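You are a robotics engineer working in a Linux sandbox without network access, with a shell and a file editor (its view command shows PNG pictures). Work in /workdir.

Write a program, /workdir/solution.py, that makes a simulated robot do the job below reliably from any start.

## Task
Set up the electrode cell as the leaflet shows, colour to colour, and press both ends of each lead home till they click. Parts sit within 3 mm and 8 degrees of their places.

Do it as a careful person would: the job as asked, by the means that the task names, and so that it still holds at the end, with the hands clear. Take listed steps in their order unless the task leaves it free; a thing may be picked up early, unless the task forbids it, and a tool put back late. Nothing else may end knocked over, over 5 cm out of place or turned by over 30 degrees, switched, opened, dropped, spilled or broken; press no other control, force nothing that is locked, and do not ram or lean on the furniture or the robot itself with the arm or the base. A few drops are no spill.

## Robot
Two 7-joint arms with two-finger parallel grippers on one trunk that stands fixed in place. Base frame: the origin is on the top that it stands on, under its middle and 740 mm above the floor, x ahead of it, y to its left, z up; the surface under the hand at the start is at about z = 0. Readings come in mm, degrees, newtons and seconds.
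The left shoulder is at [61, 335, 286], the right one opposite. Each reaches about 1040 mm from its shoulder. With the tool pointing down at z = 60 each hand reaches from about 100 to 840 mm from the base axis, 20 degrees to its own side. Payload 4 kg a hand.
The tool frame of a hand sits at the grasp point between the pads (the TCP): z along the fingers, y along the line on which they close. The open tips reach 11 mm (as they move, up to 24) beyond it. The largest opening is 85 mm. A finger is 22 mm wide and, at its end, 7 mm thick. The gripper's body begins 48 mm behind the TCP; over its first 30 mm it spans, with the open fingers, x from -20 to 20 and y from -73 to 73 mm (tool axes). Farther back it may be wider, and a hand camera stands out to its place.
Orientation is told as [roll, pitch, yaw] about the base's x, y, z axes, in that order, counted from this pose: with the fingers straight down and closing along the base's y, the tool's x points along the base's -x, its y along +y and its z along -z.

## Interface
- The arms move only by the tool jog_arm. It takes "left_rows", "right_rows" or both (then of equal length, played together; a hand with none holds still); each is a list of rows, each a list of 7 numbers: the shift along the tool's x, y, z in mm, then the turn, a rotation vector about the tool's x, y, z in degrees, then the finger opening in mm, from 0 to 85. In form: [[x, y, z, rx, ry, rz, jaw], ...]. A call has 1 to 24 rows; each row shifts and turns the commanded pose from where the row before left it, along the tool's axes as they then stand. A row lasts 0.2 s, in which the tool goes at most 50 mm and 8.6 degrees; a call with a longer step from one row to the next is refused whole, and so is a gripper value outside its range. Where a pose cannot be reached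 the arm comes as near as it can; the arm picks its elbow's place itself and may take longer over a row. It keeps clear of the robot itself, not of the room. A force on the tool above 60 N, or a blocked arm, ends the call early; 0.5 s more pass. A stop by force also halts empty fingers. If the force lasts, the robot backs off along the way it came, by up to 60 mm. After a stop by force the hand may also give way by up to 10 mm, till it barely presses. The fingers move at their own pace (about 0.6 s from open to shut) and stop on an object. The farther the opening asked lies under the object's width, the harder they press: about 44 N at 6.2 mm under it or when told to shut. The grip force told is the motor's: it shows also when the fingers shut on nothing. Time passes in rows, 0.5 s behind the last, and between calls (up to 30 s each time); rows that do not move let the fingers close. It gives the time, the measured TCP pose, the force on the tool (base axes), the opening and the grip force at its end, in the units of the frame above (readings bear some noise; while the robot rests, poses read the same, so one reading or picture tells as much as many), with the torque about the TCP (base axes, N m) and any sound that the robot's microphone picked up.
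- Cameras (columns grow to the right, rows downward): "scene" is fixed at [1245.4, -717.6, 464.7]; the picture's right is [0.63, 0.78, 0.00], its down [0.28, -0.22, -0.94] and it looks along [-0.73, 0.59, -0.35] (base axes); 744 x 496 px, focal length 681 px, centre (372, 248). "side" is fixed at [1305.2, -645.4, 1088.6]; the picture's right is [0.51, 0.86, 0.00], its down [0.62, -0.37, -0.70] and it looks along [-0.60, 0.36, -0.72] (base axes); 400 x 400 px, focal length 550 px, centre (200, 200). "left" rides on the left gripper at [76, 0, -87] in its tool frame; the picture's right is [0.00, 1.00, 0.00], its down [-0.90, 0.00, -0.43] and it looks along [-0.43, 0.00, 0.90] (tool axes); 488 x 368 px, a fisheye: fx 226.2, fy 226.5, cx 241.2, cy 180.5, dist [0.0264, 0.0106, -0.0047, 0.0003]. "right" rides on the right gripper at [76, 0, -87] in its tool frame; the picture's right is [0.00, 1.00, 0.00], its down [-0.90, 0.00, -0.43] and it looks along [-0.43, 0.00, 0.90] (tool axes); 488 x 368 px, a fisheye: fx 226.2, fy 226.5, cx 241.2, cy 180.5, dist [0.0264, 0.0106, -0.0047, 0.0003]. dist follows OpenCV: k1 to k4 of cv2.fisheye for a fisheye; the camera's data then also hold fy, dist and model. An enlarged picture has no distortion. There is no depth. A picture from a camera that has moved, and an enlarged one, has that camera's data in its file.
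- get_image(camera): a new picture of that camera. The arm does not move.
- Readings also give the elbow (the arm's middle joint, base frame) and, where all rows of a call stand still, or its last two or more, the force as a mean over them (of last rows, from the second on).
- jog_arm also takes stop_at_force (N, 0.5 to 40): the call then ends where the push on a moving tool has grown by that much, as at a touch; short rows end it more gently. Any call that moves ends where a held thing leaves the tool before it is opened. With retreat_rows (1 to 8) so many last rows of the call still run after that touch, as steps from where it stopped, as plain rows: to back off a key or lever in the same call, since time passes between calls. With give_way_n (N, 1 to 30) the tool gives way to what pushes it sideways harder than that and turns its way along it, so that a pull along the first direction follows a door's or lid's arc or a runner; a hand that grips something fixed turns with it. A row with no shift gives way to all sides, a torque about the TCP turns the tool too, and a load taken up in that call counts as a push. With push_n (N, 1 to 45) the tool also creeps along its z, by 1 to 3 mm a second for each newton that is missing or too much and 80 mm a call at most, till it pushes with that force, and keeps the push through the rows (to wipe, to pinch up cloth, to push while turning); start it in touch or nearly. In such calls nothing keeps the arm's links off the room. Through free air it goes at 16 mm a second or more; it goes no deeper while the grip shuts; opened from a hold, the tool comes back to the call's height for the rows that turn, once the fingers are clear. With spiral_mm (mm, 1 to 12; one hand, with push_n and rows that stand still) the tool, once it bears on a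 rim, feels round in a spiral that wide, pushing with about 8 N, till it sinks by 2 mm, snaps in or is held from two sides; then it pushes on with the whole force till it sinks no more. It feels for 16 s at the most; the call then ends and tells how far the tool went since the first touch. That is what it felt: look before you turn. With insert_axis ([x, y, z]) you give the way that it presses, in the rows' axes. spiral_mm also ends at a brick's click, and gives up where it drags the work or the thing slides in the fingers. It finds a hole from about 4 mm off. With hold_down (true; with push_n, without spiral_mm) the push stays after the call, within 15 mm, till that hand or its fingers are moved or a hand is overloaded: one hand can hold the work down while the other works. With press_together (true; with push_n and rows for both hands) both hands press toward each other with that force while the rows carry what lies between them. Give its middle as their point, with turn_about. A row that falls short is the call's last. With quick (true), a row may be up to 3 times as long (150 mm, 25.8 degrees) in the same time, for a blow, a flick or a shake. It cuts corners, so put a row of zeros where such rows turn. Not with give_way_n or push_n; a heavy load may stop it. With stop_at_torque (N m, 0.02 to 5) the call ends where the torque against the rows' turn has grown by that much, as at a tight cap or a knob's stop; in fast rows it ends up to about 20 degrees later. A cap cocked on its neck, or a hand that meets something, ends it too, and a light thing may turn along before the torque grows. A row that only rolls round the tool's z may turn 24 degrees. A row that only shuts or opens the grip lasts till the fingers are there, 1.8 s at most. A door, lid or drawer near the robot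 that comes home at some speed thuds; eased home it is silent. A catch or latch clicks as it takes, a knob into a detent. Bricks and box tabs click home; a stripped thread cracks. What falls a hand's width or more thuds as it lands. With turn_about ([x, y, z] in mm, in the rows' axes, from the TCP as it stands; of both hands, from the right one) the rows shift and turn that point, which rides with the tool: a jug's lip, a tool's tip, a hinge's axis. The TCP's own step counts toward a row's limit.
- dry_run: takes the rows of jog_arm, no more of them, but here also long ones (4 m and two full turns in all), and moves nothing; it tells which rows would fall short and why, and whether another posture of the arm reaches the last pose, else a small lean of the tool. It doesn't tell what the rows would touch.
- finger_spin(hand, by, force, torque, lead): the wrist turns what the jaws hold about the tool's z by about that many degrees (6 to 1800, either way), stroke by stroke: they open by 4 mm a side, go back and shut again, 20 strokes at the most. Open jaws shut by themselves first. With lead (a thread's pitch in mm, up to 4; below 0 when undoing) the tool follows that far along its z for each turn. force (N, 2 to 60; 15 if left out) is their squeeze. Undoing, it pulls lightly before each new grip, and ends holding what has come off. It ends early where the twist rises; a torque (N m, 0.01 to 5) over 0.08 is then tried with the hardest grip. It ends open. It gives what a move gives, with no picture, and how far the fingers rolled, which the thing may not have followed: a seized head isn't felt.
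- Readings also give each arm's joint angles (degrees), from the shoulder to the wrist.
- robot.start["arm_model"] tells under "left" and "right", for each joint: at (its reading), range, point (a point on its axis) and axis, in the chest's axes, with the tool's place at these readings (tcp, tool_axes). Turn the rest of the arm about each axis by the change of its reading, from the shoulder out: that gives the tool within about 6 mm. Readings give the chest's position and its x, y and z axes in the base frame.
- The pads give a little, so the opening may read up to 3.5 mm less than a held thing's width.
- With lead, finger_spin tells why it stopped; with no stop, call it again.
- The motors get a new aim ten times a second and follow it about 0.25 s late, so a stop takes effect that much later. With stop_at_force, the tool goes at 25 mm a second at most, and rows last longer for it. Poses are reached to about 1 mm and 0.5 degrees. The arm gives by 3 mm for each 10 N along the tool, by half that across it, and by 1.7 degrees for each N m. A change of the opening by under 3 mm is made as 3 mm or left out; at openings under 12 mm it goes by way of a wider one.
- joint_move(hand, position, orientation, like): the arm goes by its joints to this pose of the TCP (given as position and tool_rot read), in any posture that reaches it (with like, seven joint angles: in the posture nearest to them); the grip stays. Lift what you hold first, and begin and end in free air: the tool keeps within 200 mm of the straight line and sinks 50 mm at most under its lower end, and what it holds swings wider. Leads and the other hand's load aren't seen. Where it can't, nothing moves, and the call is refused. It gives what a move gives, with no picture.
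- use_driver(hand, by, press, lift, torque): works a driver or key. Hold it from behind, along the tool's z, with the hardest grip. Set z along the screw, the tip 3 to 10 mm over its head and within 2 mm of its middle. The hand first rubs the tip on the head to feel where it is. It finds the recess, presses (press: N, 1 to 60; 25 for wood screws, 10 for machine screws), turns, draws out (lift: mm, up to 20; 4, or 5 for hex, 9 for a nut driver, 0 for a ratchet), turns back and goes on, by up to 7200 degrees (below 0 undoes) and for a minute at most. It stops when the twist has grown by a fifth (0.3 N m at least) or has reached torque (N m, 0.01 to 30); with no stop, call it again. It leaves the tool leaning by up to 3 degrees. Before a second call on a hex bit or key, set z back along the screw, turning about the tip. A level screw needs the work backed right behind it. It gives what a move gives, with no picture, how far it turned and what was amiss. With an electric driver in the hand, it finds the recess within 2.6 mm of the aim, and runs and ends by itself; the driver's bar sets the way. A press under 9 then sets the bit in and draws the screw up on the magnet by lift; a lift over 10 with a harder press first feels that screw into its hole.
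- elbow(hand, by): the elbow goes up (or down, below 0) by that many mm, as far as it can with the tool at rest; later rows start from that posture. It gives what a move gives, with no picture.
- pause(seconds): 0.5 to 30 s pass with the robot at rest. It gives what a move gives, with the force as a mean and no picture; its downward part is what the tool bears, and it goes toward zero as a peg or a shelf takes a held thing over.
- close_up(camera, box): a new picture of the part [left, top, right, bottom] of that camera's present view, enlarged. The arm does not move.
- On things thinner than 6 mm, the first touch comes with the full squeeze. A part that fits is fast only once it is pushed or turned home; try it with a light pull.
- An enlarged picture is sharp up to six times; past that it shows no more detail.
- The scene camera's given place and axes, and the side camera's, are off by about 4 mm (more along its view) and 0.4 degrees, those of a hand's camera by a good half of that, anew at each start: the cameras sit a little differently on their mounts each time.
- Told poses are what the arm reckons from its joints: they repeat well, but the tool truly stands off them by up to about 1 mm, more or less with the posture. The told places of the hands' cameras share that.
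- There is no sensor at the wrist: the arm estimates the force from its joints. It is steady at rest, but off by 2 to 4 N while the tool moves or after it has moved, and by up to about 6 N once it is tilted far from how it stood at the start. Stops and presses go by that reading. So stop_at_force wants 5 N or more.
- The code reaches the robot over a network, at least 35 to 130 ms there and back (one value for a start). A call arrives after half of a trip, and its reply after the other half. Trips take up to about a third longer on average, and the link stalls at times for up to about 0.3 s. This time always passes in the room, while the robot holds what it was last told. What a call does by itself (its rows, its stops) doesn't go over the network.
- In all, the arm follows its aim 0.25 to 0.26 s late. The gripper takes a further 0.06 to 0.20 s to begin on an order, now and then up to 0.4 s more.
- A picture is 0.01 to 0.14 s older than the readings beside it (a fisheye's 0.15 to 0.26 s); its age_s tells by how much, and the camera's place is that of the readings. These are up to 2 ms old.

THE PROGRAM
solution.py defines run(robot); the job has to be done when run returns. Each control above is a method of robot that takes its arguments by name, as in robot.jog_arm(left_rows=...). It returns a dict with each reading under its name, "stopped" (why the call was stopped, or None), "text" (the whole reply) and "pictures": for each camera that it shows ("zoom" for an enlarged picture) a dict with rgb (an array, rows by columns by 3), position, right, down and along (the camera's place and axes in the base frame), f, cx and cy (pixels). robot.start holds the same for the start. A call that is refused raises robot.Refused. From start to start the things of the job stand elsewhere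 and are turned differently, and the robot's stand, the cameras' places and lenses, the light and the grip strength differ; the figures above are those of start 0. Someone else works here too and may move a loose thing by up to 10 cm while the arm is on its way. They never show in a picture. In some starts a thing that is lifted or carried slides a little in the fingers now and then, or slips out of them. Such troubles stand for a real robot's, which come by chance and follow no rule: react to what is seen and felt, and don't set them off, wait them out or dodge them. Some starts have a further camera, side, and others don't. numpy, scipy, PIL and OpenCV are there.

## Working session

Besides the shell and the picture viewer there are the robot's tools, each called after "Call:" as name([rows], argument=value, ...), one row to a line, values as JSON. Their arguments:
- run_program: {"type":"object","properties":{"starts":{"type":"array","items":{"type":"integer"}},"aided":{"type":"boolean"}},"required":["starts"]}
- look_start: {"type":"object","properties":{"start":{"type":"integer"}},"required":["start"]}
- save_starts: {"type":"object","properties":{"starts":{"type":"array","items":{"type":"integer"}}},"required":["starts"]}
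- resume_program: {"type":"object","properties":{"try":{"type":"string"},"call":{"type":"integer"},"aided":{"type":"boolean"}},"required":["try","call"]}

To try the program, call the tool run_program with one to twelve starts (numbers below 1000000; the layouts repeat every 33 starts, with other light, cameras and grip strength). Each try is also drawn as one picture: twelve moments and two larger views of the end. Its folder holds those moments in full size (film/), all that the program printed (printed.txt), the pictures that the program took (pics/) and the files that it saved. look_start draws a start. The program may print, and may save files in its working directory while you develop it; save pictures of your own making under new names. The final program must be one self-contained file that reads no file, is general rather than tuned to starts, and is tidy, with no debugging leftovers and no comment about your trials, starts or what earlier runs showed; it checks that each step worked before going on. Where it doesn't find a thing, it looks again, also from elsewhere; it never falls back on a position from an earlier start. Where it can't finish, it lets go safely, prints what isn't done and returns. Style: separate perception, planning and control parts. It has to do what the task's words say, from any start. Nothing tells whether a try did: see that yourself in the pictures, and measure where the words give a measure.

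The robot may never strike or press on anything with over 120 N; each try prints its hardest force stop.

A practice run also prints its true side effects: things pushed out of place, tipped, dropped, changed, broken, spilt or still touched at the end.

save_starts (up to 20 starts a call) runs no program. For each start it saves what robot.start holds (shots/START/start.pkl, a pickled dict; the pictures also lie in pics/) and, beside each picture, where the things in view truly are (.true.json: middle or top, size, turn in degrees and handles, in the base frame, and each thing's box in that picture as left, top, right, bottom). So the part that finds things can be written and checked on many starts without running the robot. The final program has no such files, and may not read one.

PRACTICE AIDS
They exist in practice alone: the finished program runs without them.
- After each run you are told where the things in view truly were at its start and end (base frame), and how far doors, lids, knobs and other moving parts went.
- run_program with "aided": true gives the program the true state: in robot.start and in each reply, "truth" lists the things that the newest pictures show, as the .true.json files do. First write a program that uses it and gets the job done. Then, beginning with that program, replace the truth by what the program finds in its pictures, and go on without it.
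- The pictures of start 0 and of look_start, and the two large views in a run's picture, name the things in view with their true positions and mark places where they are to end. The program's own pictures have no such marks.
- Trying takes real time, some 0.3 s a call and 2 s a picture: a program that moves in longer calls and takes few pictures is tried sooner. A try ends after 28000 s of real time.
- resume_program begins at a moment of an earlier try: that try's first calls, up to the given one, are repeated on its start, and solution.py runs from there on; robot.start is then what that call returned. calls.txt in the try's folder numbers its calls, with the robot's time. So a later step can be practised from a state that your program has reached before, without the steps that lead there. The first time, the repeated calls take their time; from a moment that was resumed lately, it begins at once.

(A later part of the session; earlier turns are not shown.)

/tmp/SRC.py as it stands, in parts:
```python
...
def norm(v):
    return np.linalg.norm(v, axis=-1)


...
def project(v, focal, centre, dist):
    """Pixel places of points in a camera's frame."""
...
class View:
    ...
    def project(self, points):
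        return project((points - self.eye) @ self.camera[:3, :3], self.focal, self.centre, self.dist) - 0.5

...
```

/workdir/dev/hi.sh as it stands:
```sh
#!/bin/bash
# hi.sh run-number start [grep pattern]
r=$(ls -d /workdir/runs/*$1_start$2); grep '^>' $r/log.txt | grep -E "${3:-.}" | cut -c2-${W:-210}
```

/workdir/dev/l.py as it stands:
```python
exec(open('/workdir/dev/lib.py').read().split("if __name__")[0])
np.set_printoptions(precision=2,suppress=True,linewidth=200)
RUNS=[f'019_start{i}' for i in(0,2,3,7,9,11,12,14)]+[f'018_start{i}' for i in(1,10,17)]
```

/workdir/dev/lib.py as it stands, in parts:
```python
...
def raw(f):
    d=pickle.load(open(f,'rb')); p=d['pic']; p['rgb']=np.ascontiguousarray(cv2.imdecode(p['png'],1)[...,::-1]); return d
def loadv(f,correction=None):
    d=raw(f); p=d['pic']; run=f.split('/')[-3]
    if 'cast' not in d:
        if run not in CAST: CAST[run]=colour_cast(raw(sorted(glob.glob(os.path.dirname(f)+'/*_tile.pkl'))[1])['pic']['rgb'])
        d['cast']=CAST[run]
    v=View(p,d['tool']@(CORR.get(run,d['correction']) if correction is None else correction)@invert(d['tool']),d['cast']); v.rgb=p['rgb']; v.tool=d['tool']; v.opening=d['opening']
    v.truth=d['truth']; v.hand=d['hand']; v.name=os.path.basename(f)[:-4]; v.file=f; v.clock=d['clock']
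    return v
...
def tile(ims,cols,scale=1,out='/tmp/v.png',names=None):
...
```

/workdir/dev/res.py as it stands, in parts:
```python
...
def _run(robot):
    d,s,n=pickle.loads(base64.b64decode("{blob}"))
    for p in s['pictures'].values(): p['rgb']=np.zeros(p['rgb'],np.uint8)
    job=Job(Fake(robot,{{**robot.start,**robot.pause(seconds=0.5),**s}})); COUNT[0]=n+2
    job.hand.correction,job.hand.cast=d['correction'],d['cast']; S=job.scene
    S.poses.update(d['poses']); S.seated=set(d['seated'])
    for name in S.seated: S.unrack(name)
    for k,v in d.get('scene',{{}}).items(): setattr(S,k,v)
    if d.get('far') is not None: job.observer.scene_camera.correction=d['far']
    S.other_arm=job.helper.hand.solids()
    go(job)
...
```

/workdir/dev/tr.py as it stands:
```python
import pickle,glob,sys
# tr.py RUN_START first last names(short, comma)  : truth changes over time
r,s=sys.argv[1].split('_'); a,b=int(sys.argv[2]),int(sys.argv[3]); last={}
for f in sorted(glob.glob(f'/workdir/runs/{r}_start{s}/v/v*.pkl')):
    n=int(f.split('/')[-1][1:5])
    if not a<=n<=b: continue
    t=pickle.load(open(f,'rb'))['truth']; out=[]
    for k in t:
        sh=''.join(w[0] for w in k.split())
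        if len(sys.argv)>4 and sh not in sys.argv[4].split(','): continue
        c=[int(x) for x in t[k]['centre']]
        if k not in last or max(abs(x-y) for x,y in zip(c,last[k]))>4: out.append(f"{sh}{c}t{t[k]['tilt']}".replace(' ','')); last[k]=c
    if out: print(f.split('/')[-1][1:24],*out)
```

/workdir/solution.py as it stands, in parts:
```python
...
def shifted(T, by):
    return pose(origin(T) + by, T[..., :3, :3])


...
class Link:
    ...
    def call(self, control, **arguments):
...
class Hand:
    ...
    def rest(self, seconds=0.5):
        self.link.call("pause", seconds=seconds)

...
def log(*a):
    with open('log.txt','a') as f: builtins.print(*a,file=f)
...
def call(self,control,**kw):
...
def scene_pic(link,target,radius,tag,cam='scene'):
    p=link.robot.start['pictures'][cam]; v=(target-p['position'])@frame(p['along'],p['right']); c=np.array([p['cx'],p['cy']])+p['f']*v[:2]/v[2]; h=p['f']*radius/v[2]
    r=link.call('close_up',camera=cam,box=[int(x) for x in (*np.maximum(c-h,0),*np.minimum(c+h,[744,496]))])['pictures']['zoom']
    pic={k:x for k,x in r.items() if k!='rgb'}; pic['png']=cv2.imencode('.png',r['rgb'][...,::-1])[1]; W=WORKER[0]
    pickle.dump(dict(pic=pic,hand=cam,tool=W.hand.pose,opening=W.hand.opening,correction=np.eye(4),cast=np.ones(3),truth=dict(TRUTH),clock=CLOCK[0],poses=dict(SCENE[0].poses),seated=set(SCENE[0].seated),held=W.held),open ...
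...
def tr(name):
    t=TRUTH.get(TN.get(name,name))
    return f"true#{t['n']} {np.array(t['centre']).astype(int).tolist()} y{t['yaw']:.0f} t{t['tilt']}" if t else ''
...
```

View /tmp/v.png

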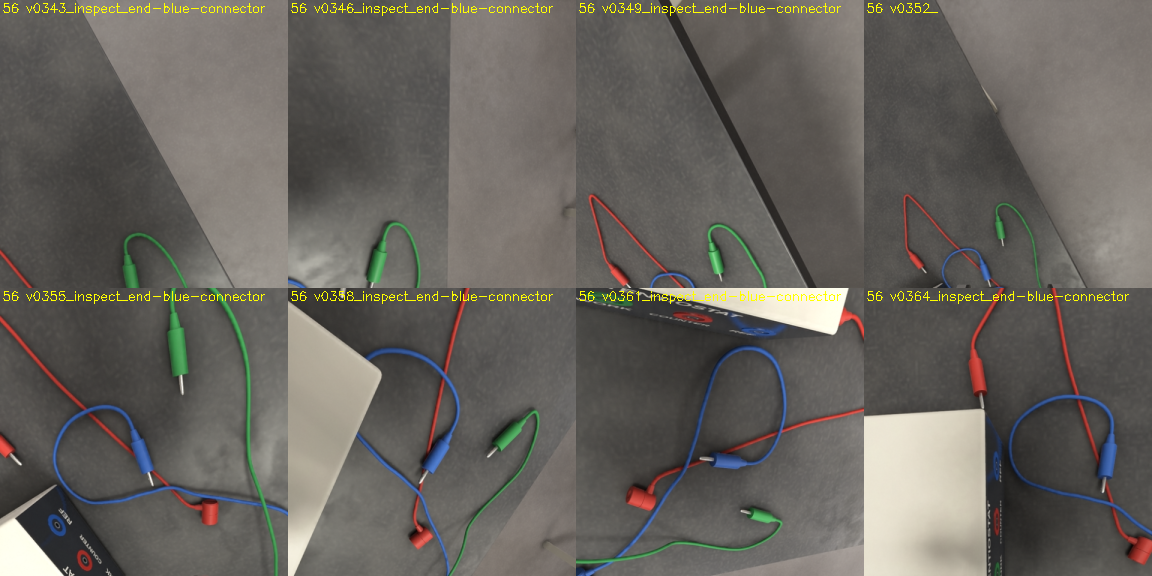

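```bash
cd /workdir; W=190 dev/hi.sh 048 56 "green" | sed -n '/#340 shake/,$p' | head -30; sed -n '795,806p' runs/048_start56/log.txt | cut -c1-200; python3 dev/tr.py 048_56 600 890 "gc,gp" | cut -c1-150
```

```text
#340 shake_out green plug  cpu5
      ends []  WEDGED {'green connector'} [21, 62, 25]
      ends ['blue plug']  WEDGED {'green connector'} [307, 181, 131]
      ends ['blue plug']  WEDGED {'green connector'} [268, 44, 232]
      ends ['blue connector']  WEDGED {'green connector'} [128, 138, 42]
      ends ['green connector']  [14, 83, 0]
      ends ['green connector']  [63, 97, 0]
#409 inspect_end green connector = True [ 430.9 -299.1    7.1]z[-0.88, 0.47, -0.01]y61.5 d[29.8 34.6 -0.4] true#409 [432, -296, 6] y62 t88 cpu4
      ends ['green connector']  [175, 73, 0]
 #481 inspect_end green connector = True [ 443.  -299.9    7.1]z[-0.96, -0.28, 0.0]y106.1 d[12.1 -0.8  0. ] true#481 [442, -297, 6] y105 t90 
 #481 plan_install green connector = Plan(16.7 tilt -90 G[-12.2 -18.4  -8.5] to [ 442.9 -132.5  147.3]z[-0.0, 0.01, 1.0]y27.0) 
 #481 plan_fetch green connector = Plan(10.9 tilt -120 G[ -8.4 -19.5 -10.7] to [ 461.1 -333.3    7.5]z[-0.24, -0.97, 0.0]y166.1) 
   #485 refine green connector = True [ 443.1 -300.3    7.1]z[-0.96, -0.27, 0.0]y105.9 d[ 0.1 -0.4 -0. ] true#485 [442, -297, 6] y105 t90 
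  #490 take green connector  
   #499 let_go green connector  [ 461.3 -333.3    7. ]z[-0.24, -0.97, -0.0]y166.3  true#499 [461, -325, 11] y125 t151 
  #499 put_down green connector  
 #499 fetch green connector  
      ends ['green connector']  [143, 133, 37]
 #509 inspect_end green connector = True [ 460.8 -327.5   12.2]z[-0.05, -0.48, -0.88]y87.9 d[-0.6  5.8  5.2] true#509 [460, -324, 11] y99 t152 
 #509 plan_install green connector = Plan(inf) 
 #509 plan_fetch green connector = Plan(inf) 
 #515 inspect_cord green connector = z[0, 2, 6, 8, 9, 8, 8, 7, 5, 4, 2] e[3, 9, 9, 9, 9, 9, 9, 9, 9, 9, 9] [ 460.8 -327.5   12.2]z[-0.05, -0.48, -0.88]y87.9  true#515 [460, -324, 11] y99 t1
 #515 plan_hoist green connector = Hoist(inf) 
#515 attempt green connector TROUBLE the hand can't get at the green connector true#515 [460, -324, 11] y99 t152
 #527 check green connector = False [ 460.8 -327.5   12.2]z[-0.05, -0.48, -0.88]y87.9  true#527 [460, -324, 11] y99 t152 
      ends ['green connector']  [134, 126, 34]
 #536 inspect_end green connector = True [ 460.9 -327.3   12.1]z[-0.06, -0.46, -0.88]y96.8 d[ 0.1  0.2 -0.1] true#536 [460, -324, 11] y99 t152 
 #536 plan_install green connector = Plan(inf) 
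 #536 plan_fetch green connector = Plan(inf) 
 #542 inspect_cord green connector = z[0, 2, 5, 4, 2, 2, 2, 2, 2, 2, 2] e[9, 9, 9, 9, 9, 9, 9, 9, 9, 9, 9] [ 460.9 -327.3   12.1]z[-0.06, -0.46, -0.88]y96.8  true#542 [460, -324, 11] y99 t1
>     press [-0.3  0.5 -0. ] 4.6:0 3.6:1 3.4:5 3.3:6 2.9:10
  #847 t1276.4 jog_a r5 [435.7, -151.2, 162.2] [23, 90, -89] F [0.9, -3.7, -3.4] o 4.8  
> #847 insert green connector TROUBLE the green connector has slipped out true#847 [441, -109, 156] y-26 t65
  #848 t1278.9 jog_a l9 [299.9, 269.3, 501.6] [0, 0, 120] F [0.0, 1.3, 1.1] o 85.1  
> #848 park   
>#848 attempt green connector TROUBLE the green connector has slipped out true#848 [442, -110, 157] y-27 t68
  #849 t1282.6 jog_a r15 [442.0, -212.5, 216.6] [29, 31, -51] F [0.0, -3.1, -0.3] o 4.8  
>      share 0.39
  #853 t1286.3 joint r0 [572.1, -155.5, 253.0] [43, 18, -62] F [0.9, -3.0, -0.8] o 4.8  ['heard: thud, thud']
  #854 t1289.5 joint r0 [578.4, -131.3, 282.7] [44, 12, -95] F [-0.5, -1.0, -0.3] o 4.8  
  #855 t1292.0 joint r0 [395.9, -131.0, 242.6] [25, 0, -113] F [0.9, -1.1, -1.7] o 4.8  
>      share 0.46
0604_sight-red-connecto gc[455,-118,65]t0 gc[475,-207,12]t144 gp[457,-144,115]t90
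0794_attempt-green-conn gc[519,-305,8]t90 gp[456,-152,68]t19
0820_sight-green-connec gc[445,-132,174]t2 gp[506,-294,6]t90
0851_check-green-connec gc[459,-126,116]t94 gp[442,-290,8]t82
0857_check-green-connec gc[1431,-134,-729]t7 gp[1155,-344,-733]t87
```

```bash
cd /workdir; for s in 61; do echo == $s; W=185 dev/hi.sh 048 $s "blue|shake" | grep -v "sketch\|electrode" | sed -n '/WEDGED/,$p' | grep -v "ends\|refine" | head -42; done
```

```text
== 61
#290 inspect_end blue connector = True [738.5 -35.1   7.9]z[-0.39, -0.92, 0.05]y-23.0 d[ 3.9 -2.9  0.2] true#290 [735, -34, 7] y158 t90 cpu4
 #317 inspect_end blue plug = True [845.3   0.5   5.9]z[0.92, -0.39, 0.02]y66.8 d[0.1 0.4 0.3] true#317 [843, 1, 6] y74 t90 cpu4
 #317 plan_fetch blue plug = Plan(4.2 tilt 135 G[-2.4 21.1 -9.8] to [ 699.3 -333.     6. ]z[0.6, -0.8, 0.0]y36.8) 
  #326 take blue plug  
  #330 lay_out blue plug  
   #339 let_go blue plug  [ 699.7 -333.2    6.7]z[0.6, -0.8, -0.0]y37.1  true#339 [699, -330, 6] y-150 t90 
  #339 put_down blue plug  
 #339 fetch blue plug  
#339 shake_out blue plug  cpu6
#348 inspect_end blue connector = True [ 430.7 -323.4   11.7]z[-0.17, 0.32, 0.93]y-128.2 d[31.4  9.6  4.2] true#348 [428, -326, 13] y-132 t18 
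 #375 inspect_end blue connector = True [ 430.6 -323.4   11.6]z[-0.18, 0.32, 0.93]y-124.4 d[-0.2 -0.  -0.1] true#375 [428, -326, 13] y-132 t18 
 #375 plan_install blue connector = Plan(inf) 
 #375 plan_fetch blue connector = Plan(inf) 
 #381 inspect_cord blue connector = z[19, 31, 31, 19, 5, 1, 9, 9, 6, 3, 2] e[1, 9, 1, 1, 1, 1, 1, 1, 1, 1, 1] [ 430.6 -323.4   11.6]z[-0.18, 0.32, 0.93]y-124.4  true#381 [428, -326, 13
 #381 plan_hoist blue connector = Hoist(4.5 at [ 428.7 -344.    44.6] hang 64 to [ 579.3 -258.    88.5]) 
 #391 hoist blue connector TROUBLE the fingers don't hold the cable true#391 [428, -326, 12] y-131 t16
#391 attempt blue connector TROUBLE the fingers don't hold the cable true#391 [428, -326, 12] y-131 t16
 #403 check blue connector = False [ 430.6 -323.4   11.6]z[-0.18, 0.32, 0.93]y-124.4  true#403 [428, -326, 12] y-131 t16 
 #413 inspect_end blue connector = True [ 431.  -323.6   11.3]z[-0.13, 0.24, 0.96]y-127.0 d[ 0.4 -0.1 -0.3] true#413 [428, -326, 12] y-131 t16 
 #413 plan_install blue connector = Plan(inf) 
 #413 plan_fetch blue connector = Plan(inf) 
 #419 inspect_cord blue connector = z[18, 18, 16, 15, 14, 12, 11, 10, 9, 8, 6] e[1, 9, 9, 9, 9, 9, 9, 9, 9, 9, 9] [ 431.  -323.6   11.3]z[-0.13, 0.24, 0.96]y-127.0  true#419 [428, -326
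 #419 plan_hoist blue connector = Hoist(inf) 
#419 attempt blue connector TROUBLE the hand can't get at the blue connector true#419 [428, -326, 12] y-131 t16
 #563 check blue connector = False [ 431.  -323.6   11.3]z[-0.13, 0.24, 0.96]y-127.0  true#563 [428, -326, 13] y-131 t18 
 #572 inspect_end blue connector = True [ 430.9 -323.6   11.9]z[-0.15, 0.27, 0.95]y-126.9 d[-0.  -0.   0.6] true#572 [428, -326, 13] y-131 t18 
 #572 plan_install blue connector = Plan(inf) 
 #572 plan_fetch blue connector = Plan(inf) 
 #578 inspect_cord blue connector = z[19, 30, 44, 58, 72, 87, 101, 115, 129, 144, 157] e[1, 1, 1, 2, 2, 5, 6, 2, 9, 9, 9] [ 430.9 -323.6   11.9]z[-0.15, 0.27, 0.95]y-126.9  true#578 [4
 #578 plan_hoist blue connector = Hoist(5.1 at [ 435.  -345.6   63.2] hang 76 to [ 579.3 -258.   100.5]) 
 #588 hoist blue connector TROUBLE the fingers don't hold the cable true#588 [428, -326, 13] y-131 t18
#588 attempt blue connector TROUBLE the fingers don't hold the cable true#588 [428, -326, 13] y-131 t18
 #600 check blue connector = False [ 430.9 -323.6   11.9]z[-0.15, 0.27, 0.95]y-126.9  true#600 [428, -326, 13] y-131 t18 
 #609 inspect_end blue connector = True [ 430.9 -323.5   11.4]z[-0.15, 0.28, 0.95]y-126.2 d[ 0.   0.  -0.5] true#609 [428, -326, 13] y-131 t18 
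 #609 plan_install blue connector = Plan(inf) 
 #609 plan_fetch blue connector = Plan(inf) 
 #615 inspect_cord blue connector = z[18, 29, 44, 57, 72, 86, 100, 114, 128, 141, 155] e[1, 1, 1, 2, 2, 9, 9, 1, 1, 9, 9] [ 430.9 -323.5   11.4]z[-0.15, 0.28, 0.95]y-126.2  true#615 [4
 #615 plan_hoist blue connector = Hoist(5.0 at [ 426.8 -334.4   45.3] hang 60 to [ 639.3 -298.    84.5]) 
 #626 hoist blue connector TROUBLE the fingers don't hold the cable true#626 [428, -326, 13] y-131 t18
#626 attempt blue connector TROUBLE the fingers don't hold the cable true#626 [428, -326, 13] y-131 t18
 #638 check blue connector = False [ 430.9 -323.5   11.4]z[-0.15, 0.28, 0.95]y-126.2  true#638 [428, -326, 13] y-131 t18 
 #647 inspect_end blue connector = True [ 431.2 -323.4   11.8]z[-0.16, 0.28, 0.95]y-127.1 d[0.3 0.2 0.5] true#647 [428, -326, 13] y-131 t18 
```

```bash
cd /workdir; RAW=1 python3 dev/ov.py 3 0.9 048_61:0369,0372,0375 048_56:0503,0506,0509 2>&1 | tail -3;  W=185 dev/hi.sh 048 59 "blue|shake" | grep -v "sketch\|electrode" | sed -n '/shake_out/,$p' | grep -v "ends\|refine" | head -12
```

```text
#352 shake_out blue plug  cpu8
#361 inspect_end blue connector = True [ 366.3 -328.2    6.7]z[-0.99, 0.12, -0.03]y-96.2 d[26.7  4.7 -0.8] true#361 [366, -332, 6] y-98 t90 
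 #389 inspect_end blue connector = True [ 366.2 -328.1    6.6]z[-0.98, 0.16, -0.08]y-96.9 d[-0.1  0.2 -0. ] true#389 [366, -332, 6] y-98 t90 
 #389 plan_install blue connector = Plan(9.6 tilt -90 G[-13.2  18.7  -0.5] to [ 470.4 -105.   146.3]z[0.01, -0.0, 1.0]y146.5) 
 #389 plan_fetch blue connector = Plan(8.7 tilt -120 G[ -8.7  18.6 -10.4] to [ 399.7 -258.     7.5]z[0.36, -0.93, 0.0]y21.0) 
 #398 take blue connector  
 #405 lay_out blue connector  
  #418 sight blue connector = [ 1.   0.8 22.9]z[-1.0, 0.01, -0.06]y91.7 
 #454 insert blue connector TROUBLE the blue connector doesn't go in true#454 [468, -105, 172] y147 t6
  #464 sight blue connector = [ 0.9  0.2 22.2]z[-1.0, 0.01, -0.08]y92.5 
 #499 insert blue connector TROUBLE the blue connector doesn't go in true#499 [469, -103, 174] y146 t3
  #506 sight blue connector = [-0.1 -1.9 20.6]z[-1.0, 0.01, -0.01]y90.0 
```

View /tmp/v.png

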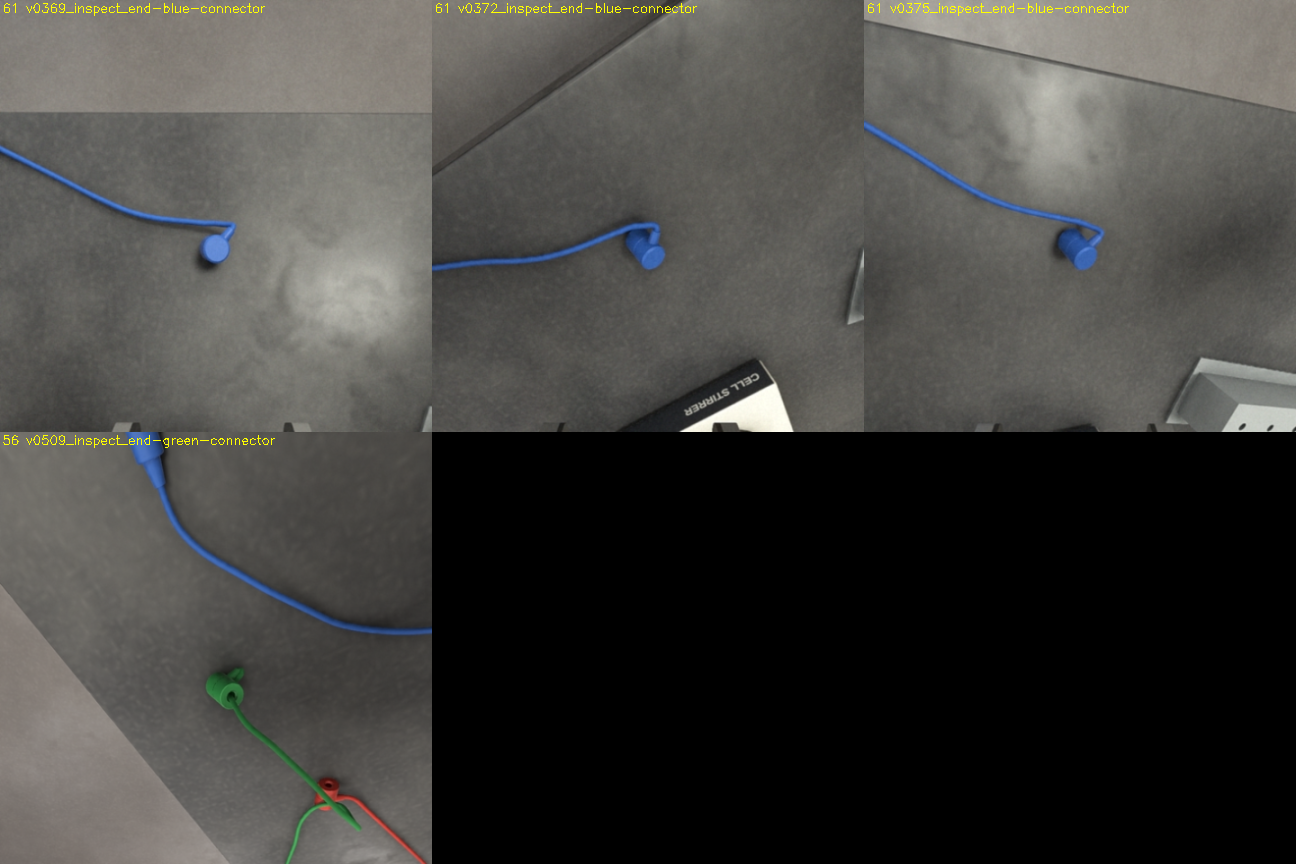

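```bash
cd /workdir; ls runs/048_start59/v | sed -n '/v04[01]/p' | tr '\n' ' '; ls runs/048_start59/v | sed -n '/v03[89]/p' | tr '\n' ' ';  W=165 dev/hi.sh 048 59 "press|sight" | sed -n '/#418/,$p' | head -8; RAW=1 python3 dev/ov.py 3 0.9 048_59:0386,0389,0409,0410,0414,0418 2>&1 | tail -3
```

```text
v0408_sight-blue-connector.pkl v0409_farsight-blue-connector.pkl v0412_sight-blue-connector.pkl v0415_sight-blue-connector.pkl v0418_sight-blue-connector.pkl v0382_inspect_end-blue-connector.pkl v0385_inspect_end-blue-connector.pkl v0389_inspect_end-blue-connector.pkl v0393_refine-blue-connector.pkl   #418 sight blue connector = [ 1.   0.8 22.9]z[-1.0, 0.01, -0.06]y91.7 
   sight moved [ 2.1  0.8 -0.5] 3deg err [-2.6  0.9] true tilt 6 believed 3
     press [-0.5 -0.3  0. ] 4.0:0 3.3:1 2.1:3 1.6:5 1.2:7
     press [-0.2  0.1  0. ] 4.0:0 2.6:0 2.1:2 1.0:3 1.1:6
     press [ 0.1 -0.2 -0. ] 4.4:0 3.0:-0 2.0:2 2.6:7
     press [-0.8 -0.3  0. ] 4.7:0 2.6:-1 2.6:2 2.4:5 2.3:7
  #464 sight blue connector = [ 0.9  0.2 22.2]z[-1.0, 0.01, -0.08]y92.5 
   sight moved [-0.1 -0.6 -0.7] 1deg err [-1.9  1. ] true tilt 3 believed 1
```

```bash
cd /workdir; RAW=1 python3 dev/ov.py 3 0.9 048_59:0385,0389,0408,0409,0412,0418 2>&1 | tail -3
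```

```text
(no output)
```

View /tmp/v.png

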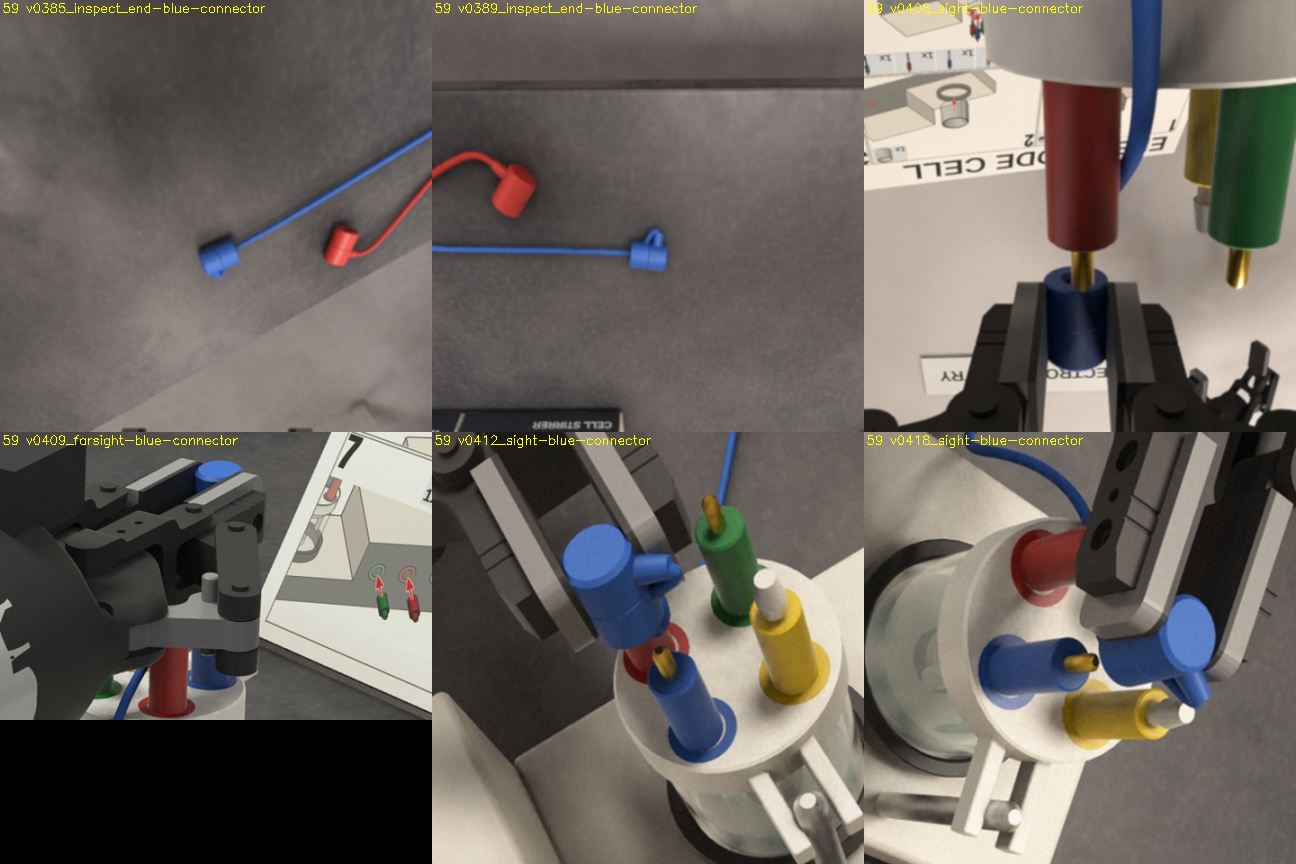

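```bash
cd /workdir; for s in 84 60 49; do echo == $s; W=150 dev/hi.sh 048 $s "shake|connector" | grep -v "sketch" | sed -n '/WEDGED/,$p' | grep -v "ends\|refine\|plan_\|sight\|take\|put_down\|let_go\|lay_out" | sed 's/z\[.*true/ true/' | head -24; done; grep -c . dev/t34.py; cat dev/t34.py
```

```text
== 84
#253 inspect_end blue connector = True [788.6 -34.4   7. ] true#253 [784, -34, 8] y162 t90 cpu5
#262 inspect_end green connector = True [768.8 -75.8   6.6] true#262 [766, -80, 8] y-115 t90 
#271 inspect_end red connector = True [516.1  24.8   7.3] true#271 [511, 23, 8] y-165 t90 
#299 shake_out blue plug  cpu4
#320 inspect_end blue connector = True [ 524.4 -312.5    6.8] true#320 [521, -311, 8] y133 t90 cpu5
#329 inspect_end green connector = True [768.6 -75.6   7.2] true#329 [766, -80, 8] y-115 t90 
#338 inspect_end red connector = True [516.   24.6   7. ] true#338 [511, 23, 8] y-165 t90 
 #347 inspect_end blue connector = True [ 524.7 -312.3    7. ] true#347 [521, -311, 8] y133 t90 
 #392 insert blue connector = True 
 #397 check blue connector = True [ 521.4 -102.1  147.6] true#397 [523, -101, 148] y34 t2 
#397 attempt blue connector  cpu6
 #407 inspect_end green connector = True [769.  -75.4   6.9] true#407 [766, -80, 8] y-115 t90 
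 #425 fetch green connector  
 #435 inspect_end green connector = True [ 692.7 -254.9    6.8] true#435 [691, -259, 8] y-110 t90 cpu4
 #472 insert green connector = True 
 #477 check green connector = True [ 493.7 -130.   147.4] true#477 [489, -131, 148] y-172 t0 
#477 attempt green connector  cpu10
 #492 inspect_end red connector = True [500.5 -43.1   5.9] true#492 [496, -47, 7] y-140 t90 cpu4
 #499 inspect_cord red connector = z[23, 37, 42, 30, 16, 4, 2, 2, 3, 4, 3] e[1, 9, 9, 3, 1, 6, 9, 9, 1, 8, 8] [500.5 -43.1   5.9]z[0.65, -0.76, -0.05
 #518 fetch red connector  
 #527 inspect_end red connector = True [ 636.6 -279.3   11.9] true#527 [636, -284, 11] y-88 t134 
 #546 fetch red connector  
 #555 inspect_end red connector = True [ 633.2 -254.1    6.2] true#555 [634, -258, 6] y-42 t89 
 #573 fetch red connector  
== 60
#310 inspect_end green connector = True [ 571.3 -245.1    7.7] true#310 [569, -244, 8] y166 t90 
#319 inspect_end red connector = True [511.1 -22.5   7.1] true#319 [510, -26, 6] y-118 t90 
#339 shake_out green plug TROUBLE the fingers don't hold the green plug true#339 [861, -266, 6] y102 t90
#351 inspect_end blue connector = True [700.1 -15.8   7.9] true#351 [697, -15, 7] y173 t90 cpu5
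#360 inspect_end green connector = True [ 560.8 -204.4    7.8] true#360 [560, -202, 7] y117 t96 
#369 inspect_end red connector = True [511.3 -22.9   7.3] true#369 [510, -26, 6] y-118 t90 
 #378 inspect_end blue connector = True [700.  -15.6   8.2] true#378 [697, -15, 7] y173 t90 
 #396 fetch blue connector  
 #405 inspect_end blue connector = True [ 631.7 -334.4    7.9] true#405 [630, -336, 7] y-142 t90 cpu4
 #483 insert blue connector TROUBLE the blue connector doesn't go in true#483 [465, -103, 170] y157 t1
 #529 insert blue connector TROUBLE the blue connector doesn't go in true#529 [465, -103, 170] y157 t1
 #581 insert blue connector TROUBLE the blue connector doesn't go in true#581 [465, -102, 169] y157 t1
#582 attempt blue connector TROUBLE the blue connector doesn't go in true#582 [465, -103, 169] y157 t1
 #603 check blue connector = False [ 629.2 -333.8    9.5] true#603 [630, -333, 7] y145 t90 
 #612 inspect_end blue connector = True [ 632.5 -335.7    7.4] true#612 [630, -333, 7] y145 t90 cpu5
 #630 fetch blue connector  
 #639 inspect_end blue connector = True [ 636.9 -332.6    7.8] true#639 [635, -330, 7] y140 t90 cpu4
 #684 insert blue connector = False 
 #699 check blue connector = False [ 466.4 -105.8  143.9] true#699 [500, -71, 44] y151 t90 
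#699 attempt blue connector TROUBLE the blue connector isn't in its seat true#699 [500, -71, 44] y151 t90
 #708 inspect_end green connector = True [ 561.1 -204.5    8.4] true#708 [560, -201, 7] y118 t96 cpu5
 #716 fetch green connector TROUBLE something is under the fingers true#716 [560, -200, 8] y117 t98
#716 attempt green connector TROUBLE something is under the fingers true#716 [560, -200, 8] y117 t98
 #728 check green connector = False [ 561.2 -204.3    8.4] true#728 [560, -200, 8] y117 t98 
== 49
#262 inspect_end green connector = True [624.2 -17.    7.3] true#262 [622, -16, 8] y152 t90 cpu3
#271 inspect_end red connector = True [ 590.  -322.5    7.5] true#271 [587, -324, 7] y-156 t90 
#298 shake_out green plug  cpu4
#307 inspect_end blue connector = True [497.2  -1.9   7. ] true#307 [499, 0, 8] y58 t90 
#316 inspect_end green connector = False [624.2 -17.    7.3] true#316 [660, 2, 11] y-59 t90 
#328 inspect_end green connector = False 
#349 inspect_end green connector = False 
#358 inspect_end green connector = False 
#367 inspect_end green connector = False 
#388 inspect_end red connector = False [ 590.  -322.5    7.5] true#388 [605, -168, 9] y-109 t89 
#401 inspect_end red connector = False 
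#407 inspect_end red connector = False cpu3
#425 inspect_end red connector = False [ 794.7 -229.4    4.6] true#425 [605, -168, 9] y-109 t89 cpu7
#446 inspect_end red connector = False [ 794.7 -229.4    4.6] true#446 [605, -168, 9] y-109 t89 cpu5
#455 inspect_end red connector = False [ 794.7 -229.4    4.6] true#455 [605, -168, 9] y-109 t89 
#476 inspect_end red connector = False [ 794.7 -229.4    4.6] true#476 [605, -168, 9] y-109 t89 
#485 inspect_end red connector = False [ 794.7 -229.4    4.6] true#485 [605, -168, 9] y-109 t89 cpu4
#512 shake_out green plug  
#521 inspect_end blue connector = True [496.7  -1.7   7.8] true#521 [499, 0, 8] y58 t90 
#542 inspect_end green connector = False 
#551 inspect_end green connector = False 
#572 inspect_end green connector = False 
#581 inspect_end red connector = True [ 793.9 -229.1    5.3] true#581 [605, -163, 10] y-117 t92 
#608 shake_out green plug  cpu4
10
exec(open('/workdir/dev/l.py').read())
ims=[];names=[]
for run in sys.argv[1:]:
    F=sorted(glob.glob(f'/workdir/runs/{run.replace("_","_start")}/v/v*survey*.pkl'))[:4]; V=[loadv(f) for f in F]; t=raw(F[-1])['truth']
    for c in LEADS:
        if c+' connector' not in t: continue
        p=np.array(t[c+' connector']['centre'],float)
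        v=min(V,key=lambda v:norm(v.project(p)/v.size-0.5)); x,y=v.project(p); k=v.focal[0]/norm(p-v.eye)*40
        M=np.array([[k/100,0,x-k],[0,k/100,y-k]]); ims.append(cv2.warpAffine(v.rgb,M,(200,200),flags=cv2.WARP_INVERSE_MAP|cv2.INTER_CUBIC)); names.append(run[4:]+' '+c)
tile(ims,9,0.85,names=names)
```

```bash
cd /workdir; cat > dev/cr.py <<'EOF'
# cr.py cols run_start:colour-end:n1,n2,...  : crops round the true place of an end, in the dumps at or just before these calls
exec(open('/workdir/dev/l.py').read())
ims=[];names=[];R=float(os.environ.get('R',36))
for a in sys.argv[2:]:
    run,name,ns=a.split(':'); name=name.replace('-',' '); name+=' connector' if ' ' not in name else ''
    F=sorted(glob.glob(f'/workdir/runs/{run.replace("_","_start")}/v/v0*.pkl')+glob.glob(f'/workdir/runs/{run.replace("_","_start")}/v/v1*.pkl'))
    for n in ns.split(','):
        f=[f for f in F if int(os.path.basename(f)[1:5])<=int(n)][-1]; v=loadv(f); t=raw(f)['truth'][name]
        p=np.array(t['centre'],float); x,y=v.project(p); k=v.focal[0]/norm(p-v.eye)*R
        M=np.array([[k/110,0,x-k],[0,k/110,y-k]]); ims.append(cv2.warpAffine(v.rgb,M,(220,220),flags=cv2.WARP_INVERSE_MAP|cv2.INTER_CUBIC)); names.append(f"{run[4:]} {os.path.basename(f)[1:5]} t{t['tilt']}")
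tile(ims,int(sys.argv[1]),1,names=names)
EOF
python3 dev/cr.py 6 048_84:blue:247,250,253,314,317,320 048_84:red:265,268,271,521,524,527 048_60:green:304,307,310,354,357,360 048_60:blue:345,348,351,399,402,405 048_61:blue:284,287,290 048_59:blue:290,293,296
```

```text
(no output)
```

View /tmp/v.png

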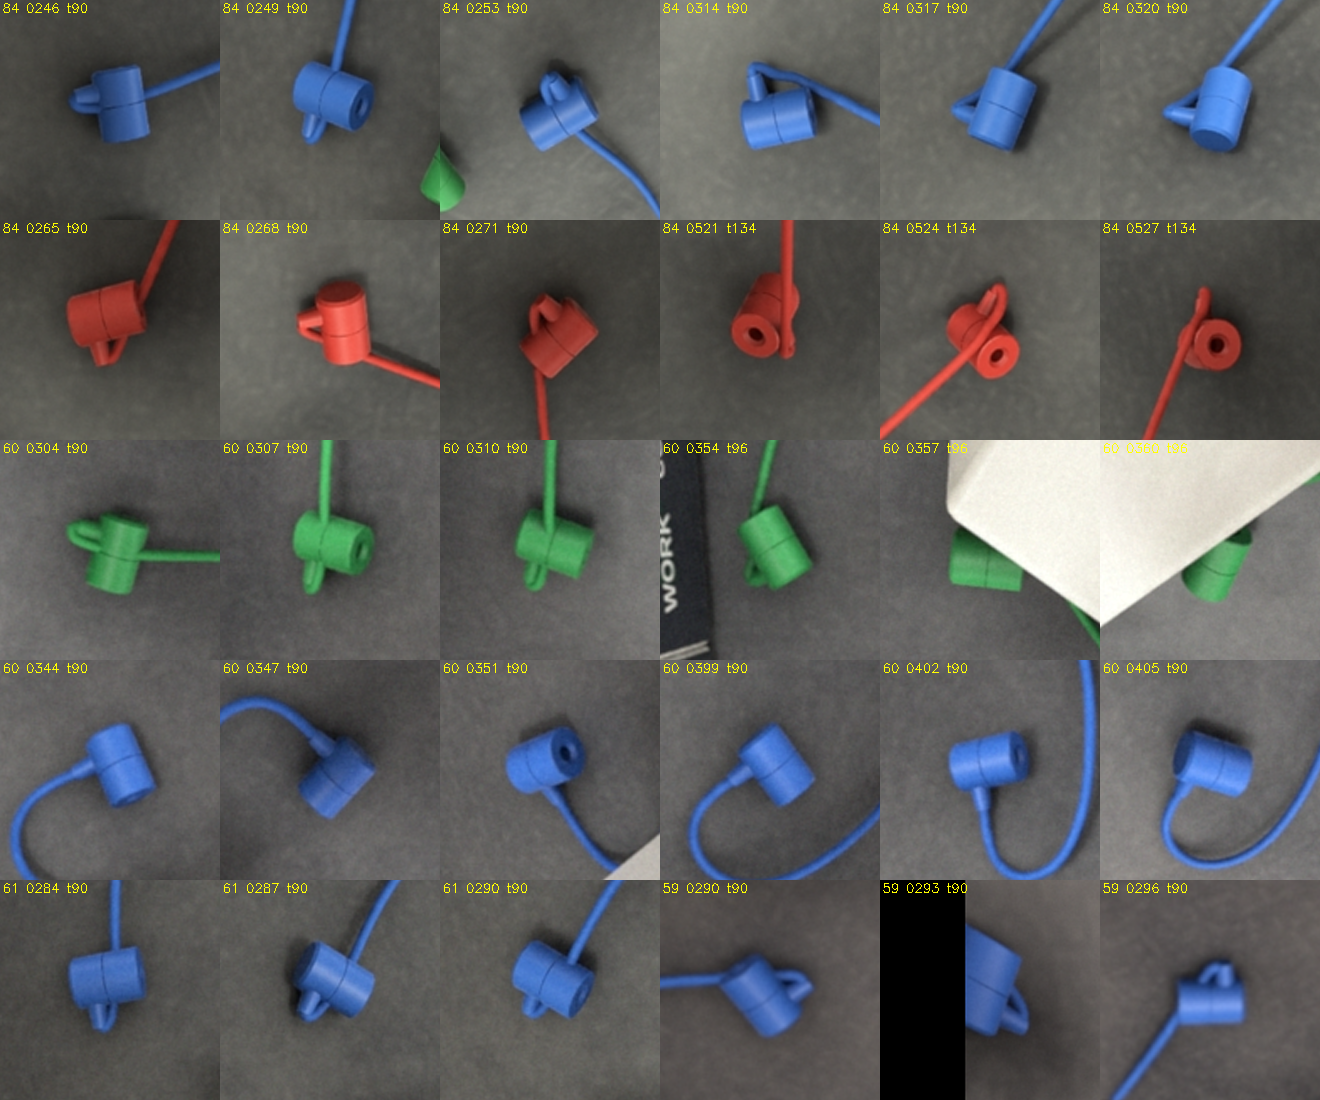

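```bash
cd /workdir; python3 -c "import mujoco" 2>&1 | tail -1; ls runs/048_start71/v | sed -n '/v02[89]/p' | tr '\n' ' '; cat > dev/x15.py <<'EOF'
def watch(job,name,tag,n=1):
    L=job.hand.link
    for i in range(n):
        L.call('get_image',camera='scene'); t=TRUTH[name]; log('> W',tag,CLOCK[0],tr(name))
    scene_pic(L,np.array(t['centre'],float),45,tag)
def go(job):
    S=job.scene; H=job.hand; n='green connector'
    H.jaw=3
    watch(job,n,'a',5)
    H.go(shifted(H.aim,np.array([-230,-60,550.]))); 
    watch(job,n,'b',5); H.rest(3); watch(job,n,'c',4)
    H.go(shifted(H.aim,np.array([-250,-65,0.]))); H.rest(3); watch(job,n,'d',3)
    H.go(shifted(H.aim,np.array([0,0,-220.])),15); watch(job,n,'e',3)
    H.go(shifted(H.aim,np.array([335,0,-330.]))); watch(job,n,'f',4); H.rest(3); watch(job,n,'g',3);H.rest(5); watch(job,n,'h',3)
EOF
python3 dev/res.py 048_71 286 dev/x15.py; sed -i 's/COUNT\[0\]=n+2/COUNT[0]=297/' solution.py
```

```text
v0282_inspect_end-green-plug.pkl v0286_refine-green-plug.pkl 
```

Call:
resume_program(try="048_start71", call=291, aided=true)

```text
start 71: the program ran to its end; ended at 441 s after 8 calls; force stops 0; side effects: green plug is still touched; picture: runs/049_start71/film.png
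truly, at the start (base frame, mm): glass cell middle [289.0, -285.0, 30.0], turned 67.0 degrees; stirring magnet middle [608.0, -212.0, 6.0], turned -109.0 degrees; cell lid middle [421.0, -255.0, 11.0], turned -99.0 degrees; green electrode middle [268.0, -156.0, 51.0], turned -19.0 degrees; red electrode middle [192.0, -130.0, 51.0], turned -19.0 degrees; blue electrode middle [306.0, -168.0, 51.0], turned -19.0 degrees; yellow gas tube middle [230.0, -143.0, 52.0], turned -19.0 degrees; green connector middle [734.0, -246.0, 7.0], turned 167.0 degrees; green plug middle [843.0, -203.0, 6.0], turned -91.0 degrees; red connector middle [655.0, -10.0, 8.0], turned -27.0 degrees; red plug middle [859.0, -147.0, 6.0], turned 96.0 degrees; blue connector middle [518.0, 28.0, 8.0], turned 86.0 degrees; blue plug middle [801.0, -18.0, 6.0], turned 96.0 degrees; leaflet middle [594.0, 219.0, 133.0], turned -1.0 degrees; potentiostat middle [530.0, -118.0, 56.0], turned 0.0 degrees; blue lead middle [682.0, -11.0, 4.0]
truly, at the end (base frame, mm): glass cell middle [456.0, -118.0, 65.0], turned 137.0 degrees; stirring magnet middle [456.0, -118.0, 45.0], turned -105.0 degrees; cell lid middle [456.0, -106.0, 98.0], turned 1.0 degrees; green electrode middle [443.0, -131.0, 106.0], turned -50.0 degrees; red electrode middle [470.0, -131.0, 106.0], turned -109.0 degrees; blue electrode middle [470.0, -104.0, 106.0], turned -49.0 degrees; yellow gas tube middle [443.0, -105.0, 107.0], turned -79.0 degrees; green connector middle [920.0, -478.0, -94.0], turned -132.0 degrees; green plug middle [843.0, -204.0, 41.0], turned -88.0 degrees; red connector middle [654.0, -9.0, 7.0], turned -24.0 degrees; red plug middle [860.0, -147.0, 6.0], turned 103.0 degrees; blue connector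 middle [518.0, 28.0, 8.0], turned 86.0 degrees; blue plug middle [801.0, -18.0, 6.0], turned 96.0 degrees; red lead middle [786.0, -133.0, 3.0]; green lead middle [899.0, -356.0, -6.0]; blue lead middle [682.0, -11.0, 4.0]
EXC RuntimeError('close_up was refused: 665 is not a number from 0 to 496')
```

```bash
cd /workdir; grep "^> W" runs/049_start71/log.txt; sed -i "s/^    scene_pic(L,np.array(t\['centre'\],float),45,tag)/    if t['centre'][2]>0 and t['centre'][0]<760: scene_pic(L,np.array(t['centre'],float),60,tag)/" dev/x15.py;  python3 dev/res.py 048_71 286 dev/x15.py; sed -i 's/COUNT\[0\]=n+2/COUNT[0]=297/' solution.py
```

```text
> W a 0 true#298 [921, -483, -90] y-131 t114
> W a 0 true#299 [920, -482, -91] y-132 t114
> W a 0 true#300 [920, -481, -91] y-132 t113
> W a 0 true#301 [920, -481, -92] y-133 t113
> W a 0 true#302 [920, -480, -92] y-133 t113
```

Call:
resume_program(try="048_start71", call=291, aided=true)

```text
start 71: the program ran to its end; ended at 472 s after 47 calls; force stops 0; side effects: green plug is still touched; picture: runs/050_start71/film.png
truly, at the start (base frame, mm): glass cell middle [289.0, -285.0, 30.0], turned 67.0 degrees; stirring magnet middle [608.0, -212.0, 6.0], turned -109.0 degrees; cell lid middle [421.0, -255.0, 11.0], turned -99.0 degrees; green electrode middle [268.0, -156.0, 51.0], turned -19.0 degrees; red electrode middle [192.0, -130.0, 51.0], turned -19.0 degrees; blue electrode middle [306.0, -168.0, 51.0], turned -19.0 degrees; yellow gas tube middle [230.0, -143.0, 52.0], turned -19.0 degrees; green connector middle [734.0, -246.0, 7.0], turned 167.0 degrees; green plug middle [843.0, -203.0, 6.0], turned -91.0 degrees; red connector middle [655.0, -10.0, 8.0], turned -27.0 degrees;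 red plug middle [859.0, -147.0, 6.0], turned 96.0 degrees; blue connector middle [518.0, 28.0, 8.0], turned 86.0 degrees; blue plug middle [801.0, -18.0, 6.0], turned 96.0 degrees; leaflet middle [594.0, 219.0, 133.0], turned -1.0 degrees; potentiostat middle [530.0, -118.0, 56.0], turned 0.0 degrees; blue lead middle [682.0, -11.0, 4.0]
truly, at the end (base frame, mm): glass cell middle [456.0, -118.0, 65.0], turned 137.0 degrees; stirring magnet middle [456.0, -118.0, 45.0], turned -105.0 degrees; cell lid middle [456.0, -105.0, 98.0], turned 1.0 degrees; green electrode middle [443.0, -131.0, 106.0], turned -51.0 degrees; red electrode middle [470.0, -131.0, 106.0], turned -109.0 degrees; blue electrode middle [470.0, -104.0, 106.0], turned -49.0 degrees; yellow gas tube middle [443.0, -105.0, 107.0], turned -79.0 degrees; green connector middle [490.0, -196.0, 9.0], turned -128.0 degrees; green plug middle [697.0, -329.0, 43.0], turned -91.0 degrees; red connector middle [654.0, -9.0, 7.0], turned -24.0 degrees; red plug middle [860.0, -147.0, 6.0], turned 103.0 degrees; blue connector middle [518.0, 28.0, 8.0], turned 86.0 degrees; blue plug middle [801.0, -18.0, 6.0], turned 96.0 degrees; green lead middle [596.0, -294.0, 7.0]; red lead middle [786.0, -133.0, 3.0]; potentiostat middle [530.0, -118.0, 56.0], turned 0.0 degrees
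```

```bash
cd /workdir; grep "^> W" runs/050_start71/log.txt | cut -c4-; ls runs/050_start71/v
```

```text
 a 0 true#298 [921, -483, -90] y-131 t114
 a 0 true#299 [920, -482, -91] y-132 t114
 a 0 true#300 [920, -482, -91] y-132 t113
 a 0 true#301 [920, -481, -92] y-133 t113
 a 0 true#302 [920, -480, -92] y-133 t113
 b 444.6 true#304 [760, -91, 316] y-80 t151
 b 444.6 true#305 [751, -120, 296] y-80 t148
 b 444.6 true#306 [740, -150, 278] y-80 t145
 b 444.6 true#307 [726, -186, 264] y-80 t139
 b 444.6 true#308 [707, -232, 253] y-80 t131
 c 448.6 true#311 [635, -81, 297] y-92 t119
 c 448.6 true#312 [635, -40, 330] y-91 t114
 c 448.6 true#313 [636, -18, 352] y-90 t113
 c 448.6 true#314 [638, 2, 375] y-88 t120
 d 454.2 true#318 [438, -550, 327] y11 t82
 d 454.2 true#319 [432, -587, 368] y27 t67
 d 454.2 true#320 [427, -597, 384] y31 t62
 e 458.2 true#323 [378, -476, 59] y-21 t77
 e 458.2 true#324 [376, -442, 44] y-32 t83
 e 458.2 true#325 [378, -401, 31] y-41 t89
 f 462.0 true#328 [490, -196, 9] y-128 t62
 f 462.0 true#329 [490, -196, 9] y-128 t62
 f 462.0 true#330 [490, -196, 9] y-128 t62
 f 462.0 true#331 [490, -196, 9] y-128 t62
 g 465.9 true#334 [490, -196, 9] y-128 t62
 g 465.9 true#335 [490, -196, 9] y-128 t62
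 g 465.9 true#336 [490, -196, 9] y-128 t62
 h 471.7 true#339 [490, -196, 9] y-128 t62
 h 471.7 true#340 [490, -196, 9] y-128 t62
 h 471.7 true#341 [490, -196, 9] y-128 t62
start.pk
v0309_b.pkl
v0315_c.pkl
v0321_d.pkl
v0326_e.pkl
v0332_f.pkl
v0337_g.pkl
v0342_h.pkl
```

```bash
cd /workdir; W=175 dev/hi.sh 048 60 "" | sed -n '/#405 inspect_end/,/#699 attempt/p' | grep -v "share\|ends\|park\|refine" | grep "plan_install\|sight\|press\|insert" | cut -c1-150 | head -24; ls runs/048_start60/v | sed -n '/v04[234]/p' | tr '\n' ' '
```

```text
 #405 plan_install blue connector = Plan(7.0 tilt -90 G[-8.5 20.5  9.5] to [ 466.6 -105.4  147. ]z[0.0, 0.01, 1.0]y158.9) 
  #434 sight blue connector = [ 7.2  1.7 23.4]z[-0.99, 0.0, 0.13]y86.9 
   sight moved [-2.6  1.7 -0. ] 7deg err [0. 1.] true tilt 8 believed 8
  #446 sight blue connector = [ 6.9  1.9 23.3]z[-0.99, 0.0, 0.14]y86.6 
   sight moved [-0.4  0.2 -0.2] 1deg err [-0.7  0.5] true tilt 1 believed 1
     press [-0.6  0.5 -0. ] 4.9:0 4.3:1 3.4:2 2.0:4 1.5:5 1.1:7
     press [ 0.1 -0.2  0. ] 3.4:0 2.4:0 2.1:3 2.0:6 1.3:7
     press [ 0.5 -0.2 -0. ] 4.1:0 2.4:0 2.3:2 1.9:6
     press [-0.  -0.4  0. ] 3.0:0 2.5:1 2.3:4 2.1:5 1.5:6
 #483 insert blue connector TROUBLE the blue connector doesn't go in true#483 [465, -103, 170] y157 t1
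  #494 sight blue connector = [ 6.7  1.5 23.2]z[-0.99, 0.0, 0.14]y86.4 
   sight moved [-0.2 -0.4 -0.1] 0deg err [-0.1 -0.2] true tilt 1 believed 0
     press [ 0.1 -0.8  0. ] 4.4:0 3.0:0 2.8:2 2.3:6 1.7:8
     press [ 0.3  0.7 -0. ] 4.7:0 3.3:-0 2.4:2 2.3:5 1.8:8
     press [-0.3  0.   0. ] 3.7:0 2.7:0 2.5:3 1.9:6
     press [-0.1  0.  -0. ] 4.1:0 2.7:0 2.5:3 2.0:6
 #529 insert blue connector TROUBLE the blue connector doesn't go in true#529 [465, -103, 170] y157 t1
  #543 sight blue connector = [ 7.   1.4 23.2]z[-0.99, 0.01, 0.14]y86.2 
   sight moved [ 0.3 -0.2  0. ] 0deg err [ 0.7 -0.2] true tilt 1 believed 0
     press [ 0.8  0.3 -0. ] 4.4:0 2.8:0 2.2:3 1.6:6 1.0:8
     press [ 0. -1.  0.] 3.9:0 2.8:-0 2.3:2 2.0:4 1.3:7
     press [ 0.   0.1 -0. ] 5.1:0 2.7:0 2.2:2 2.0:4 1.9:6
     press [ 0.8 -0.4 -0. ] 4.5:0 3.4:-0 2.5:2 2.4:3 1.4:6 1.1:7
 #581 insert blue connector TROUBLE the blue connector doesn't go in true#581 [465, -102, 169] y157 t1
v0423_sight-blue-connector.pkl v0424_farsight-blue-connector.pkl v0427_sight-blue-connector.pkl v0430_sight-blue-connector.pkl v0434_sight-blue-connector.pkl v0437_sight-blue-connector.pkl v0438_farsight-blue-connector.pkl v0442_sight-blue-connector.pkl v0446_sight-blue-connector.pkl 
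```

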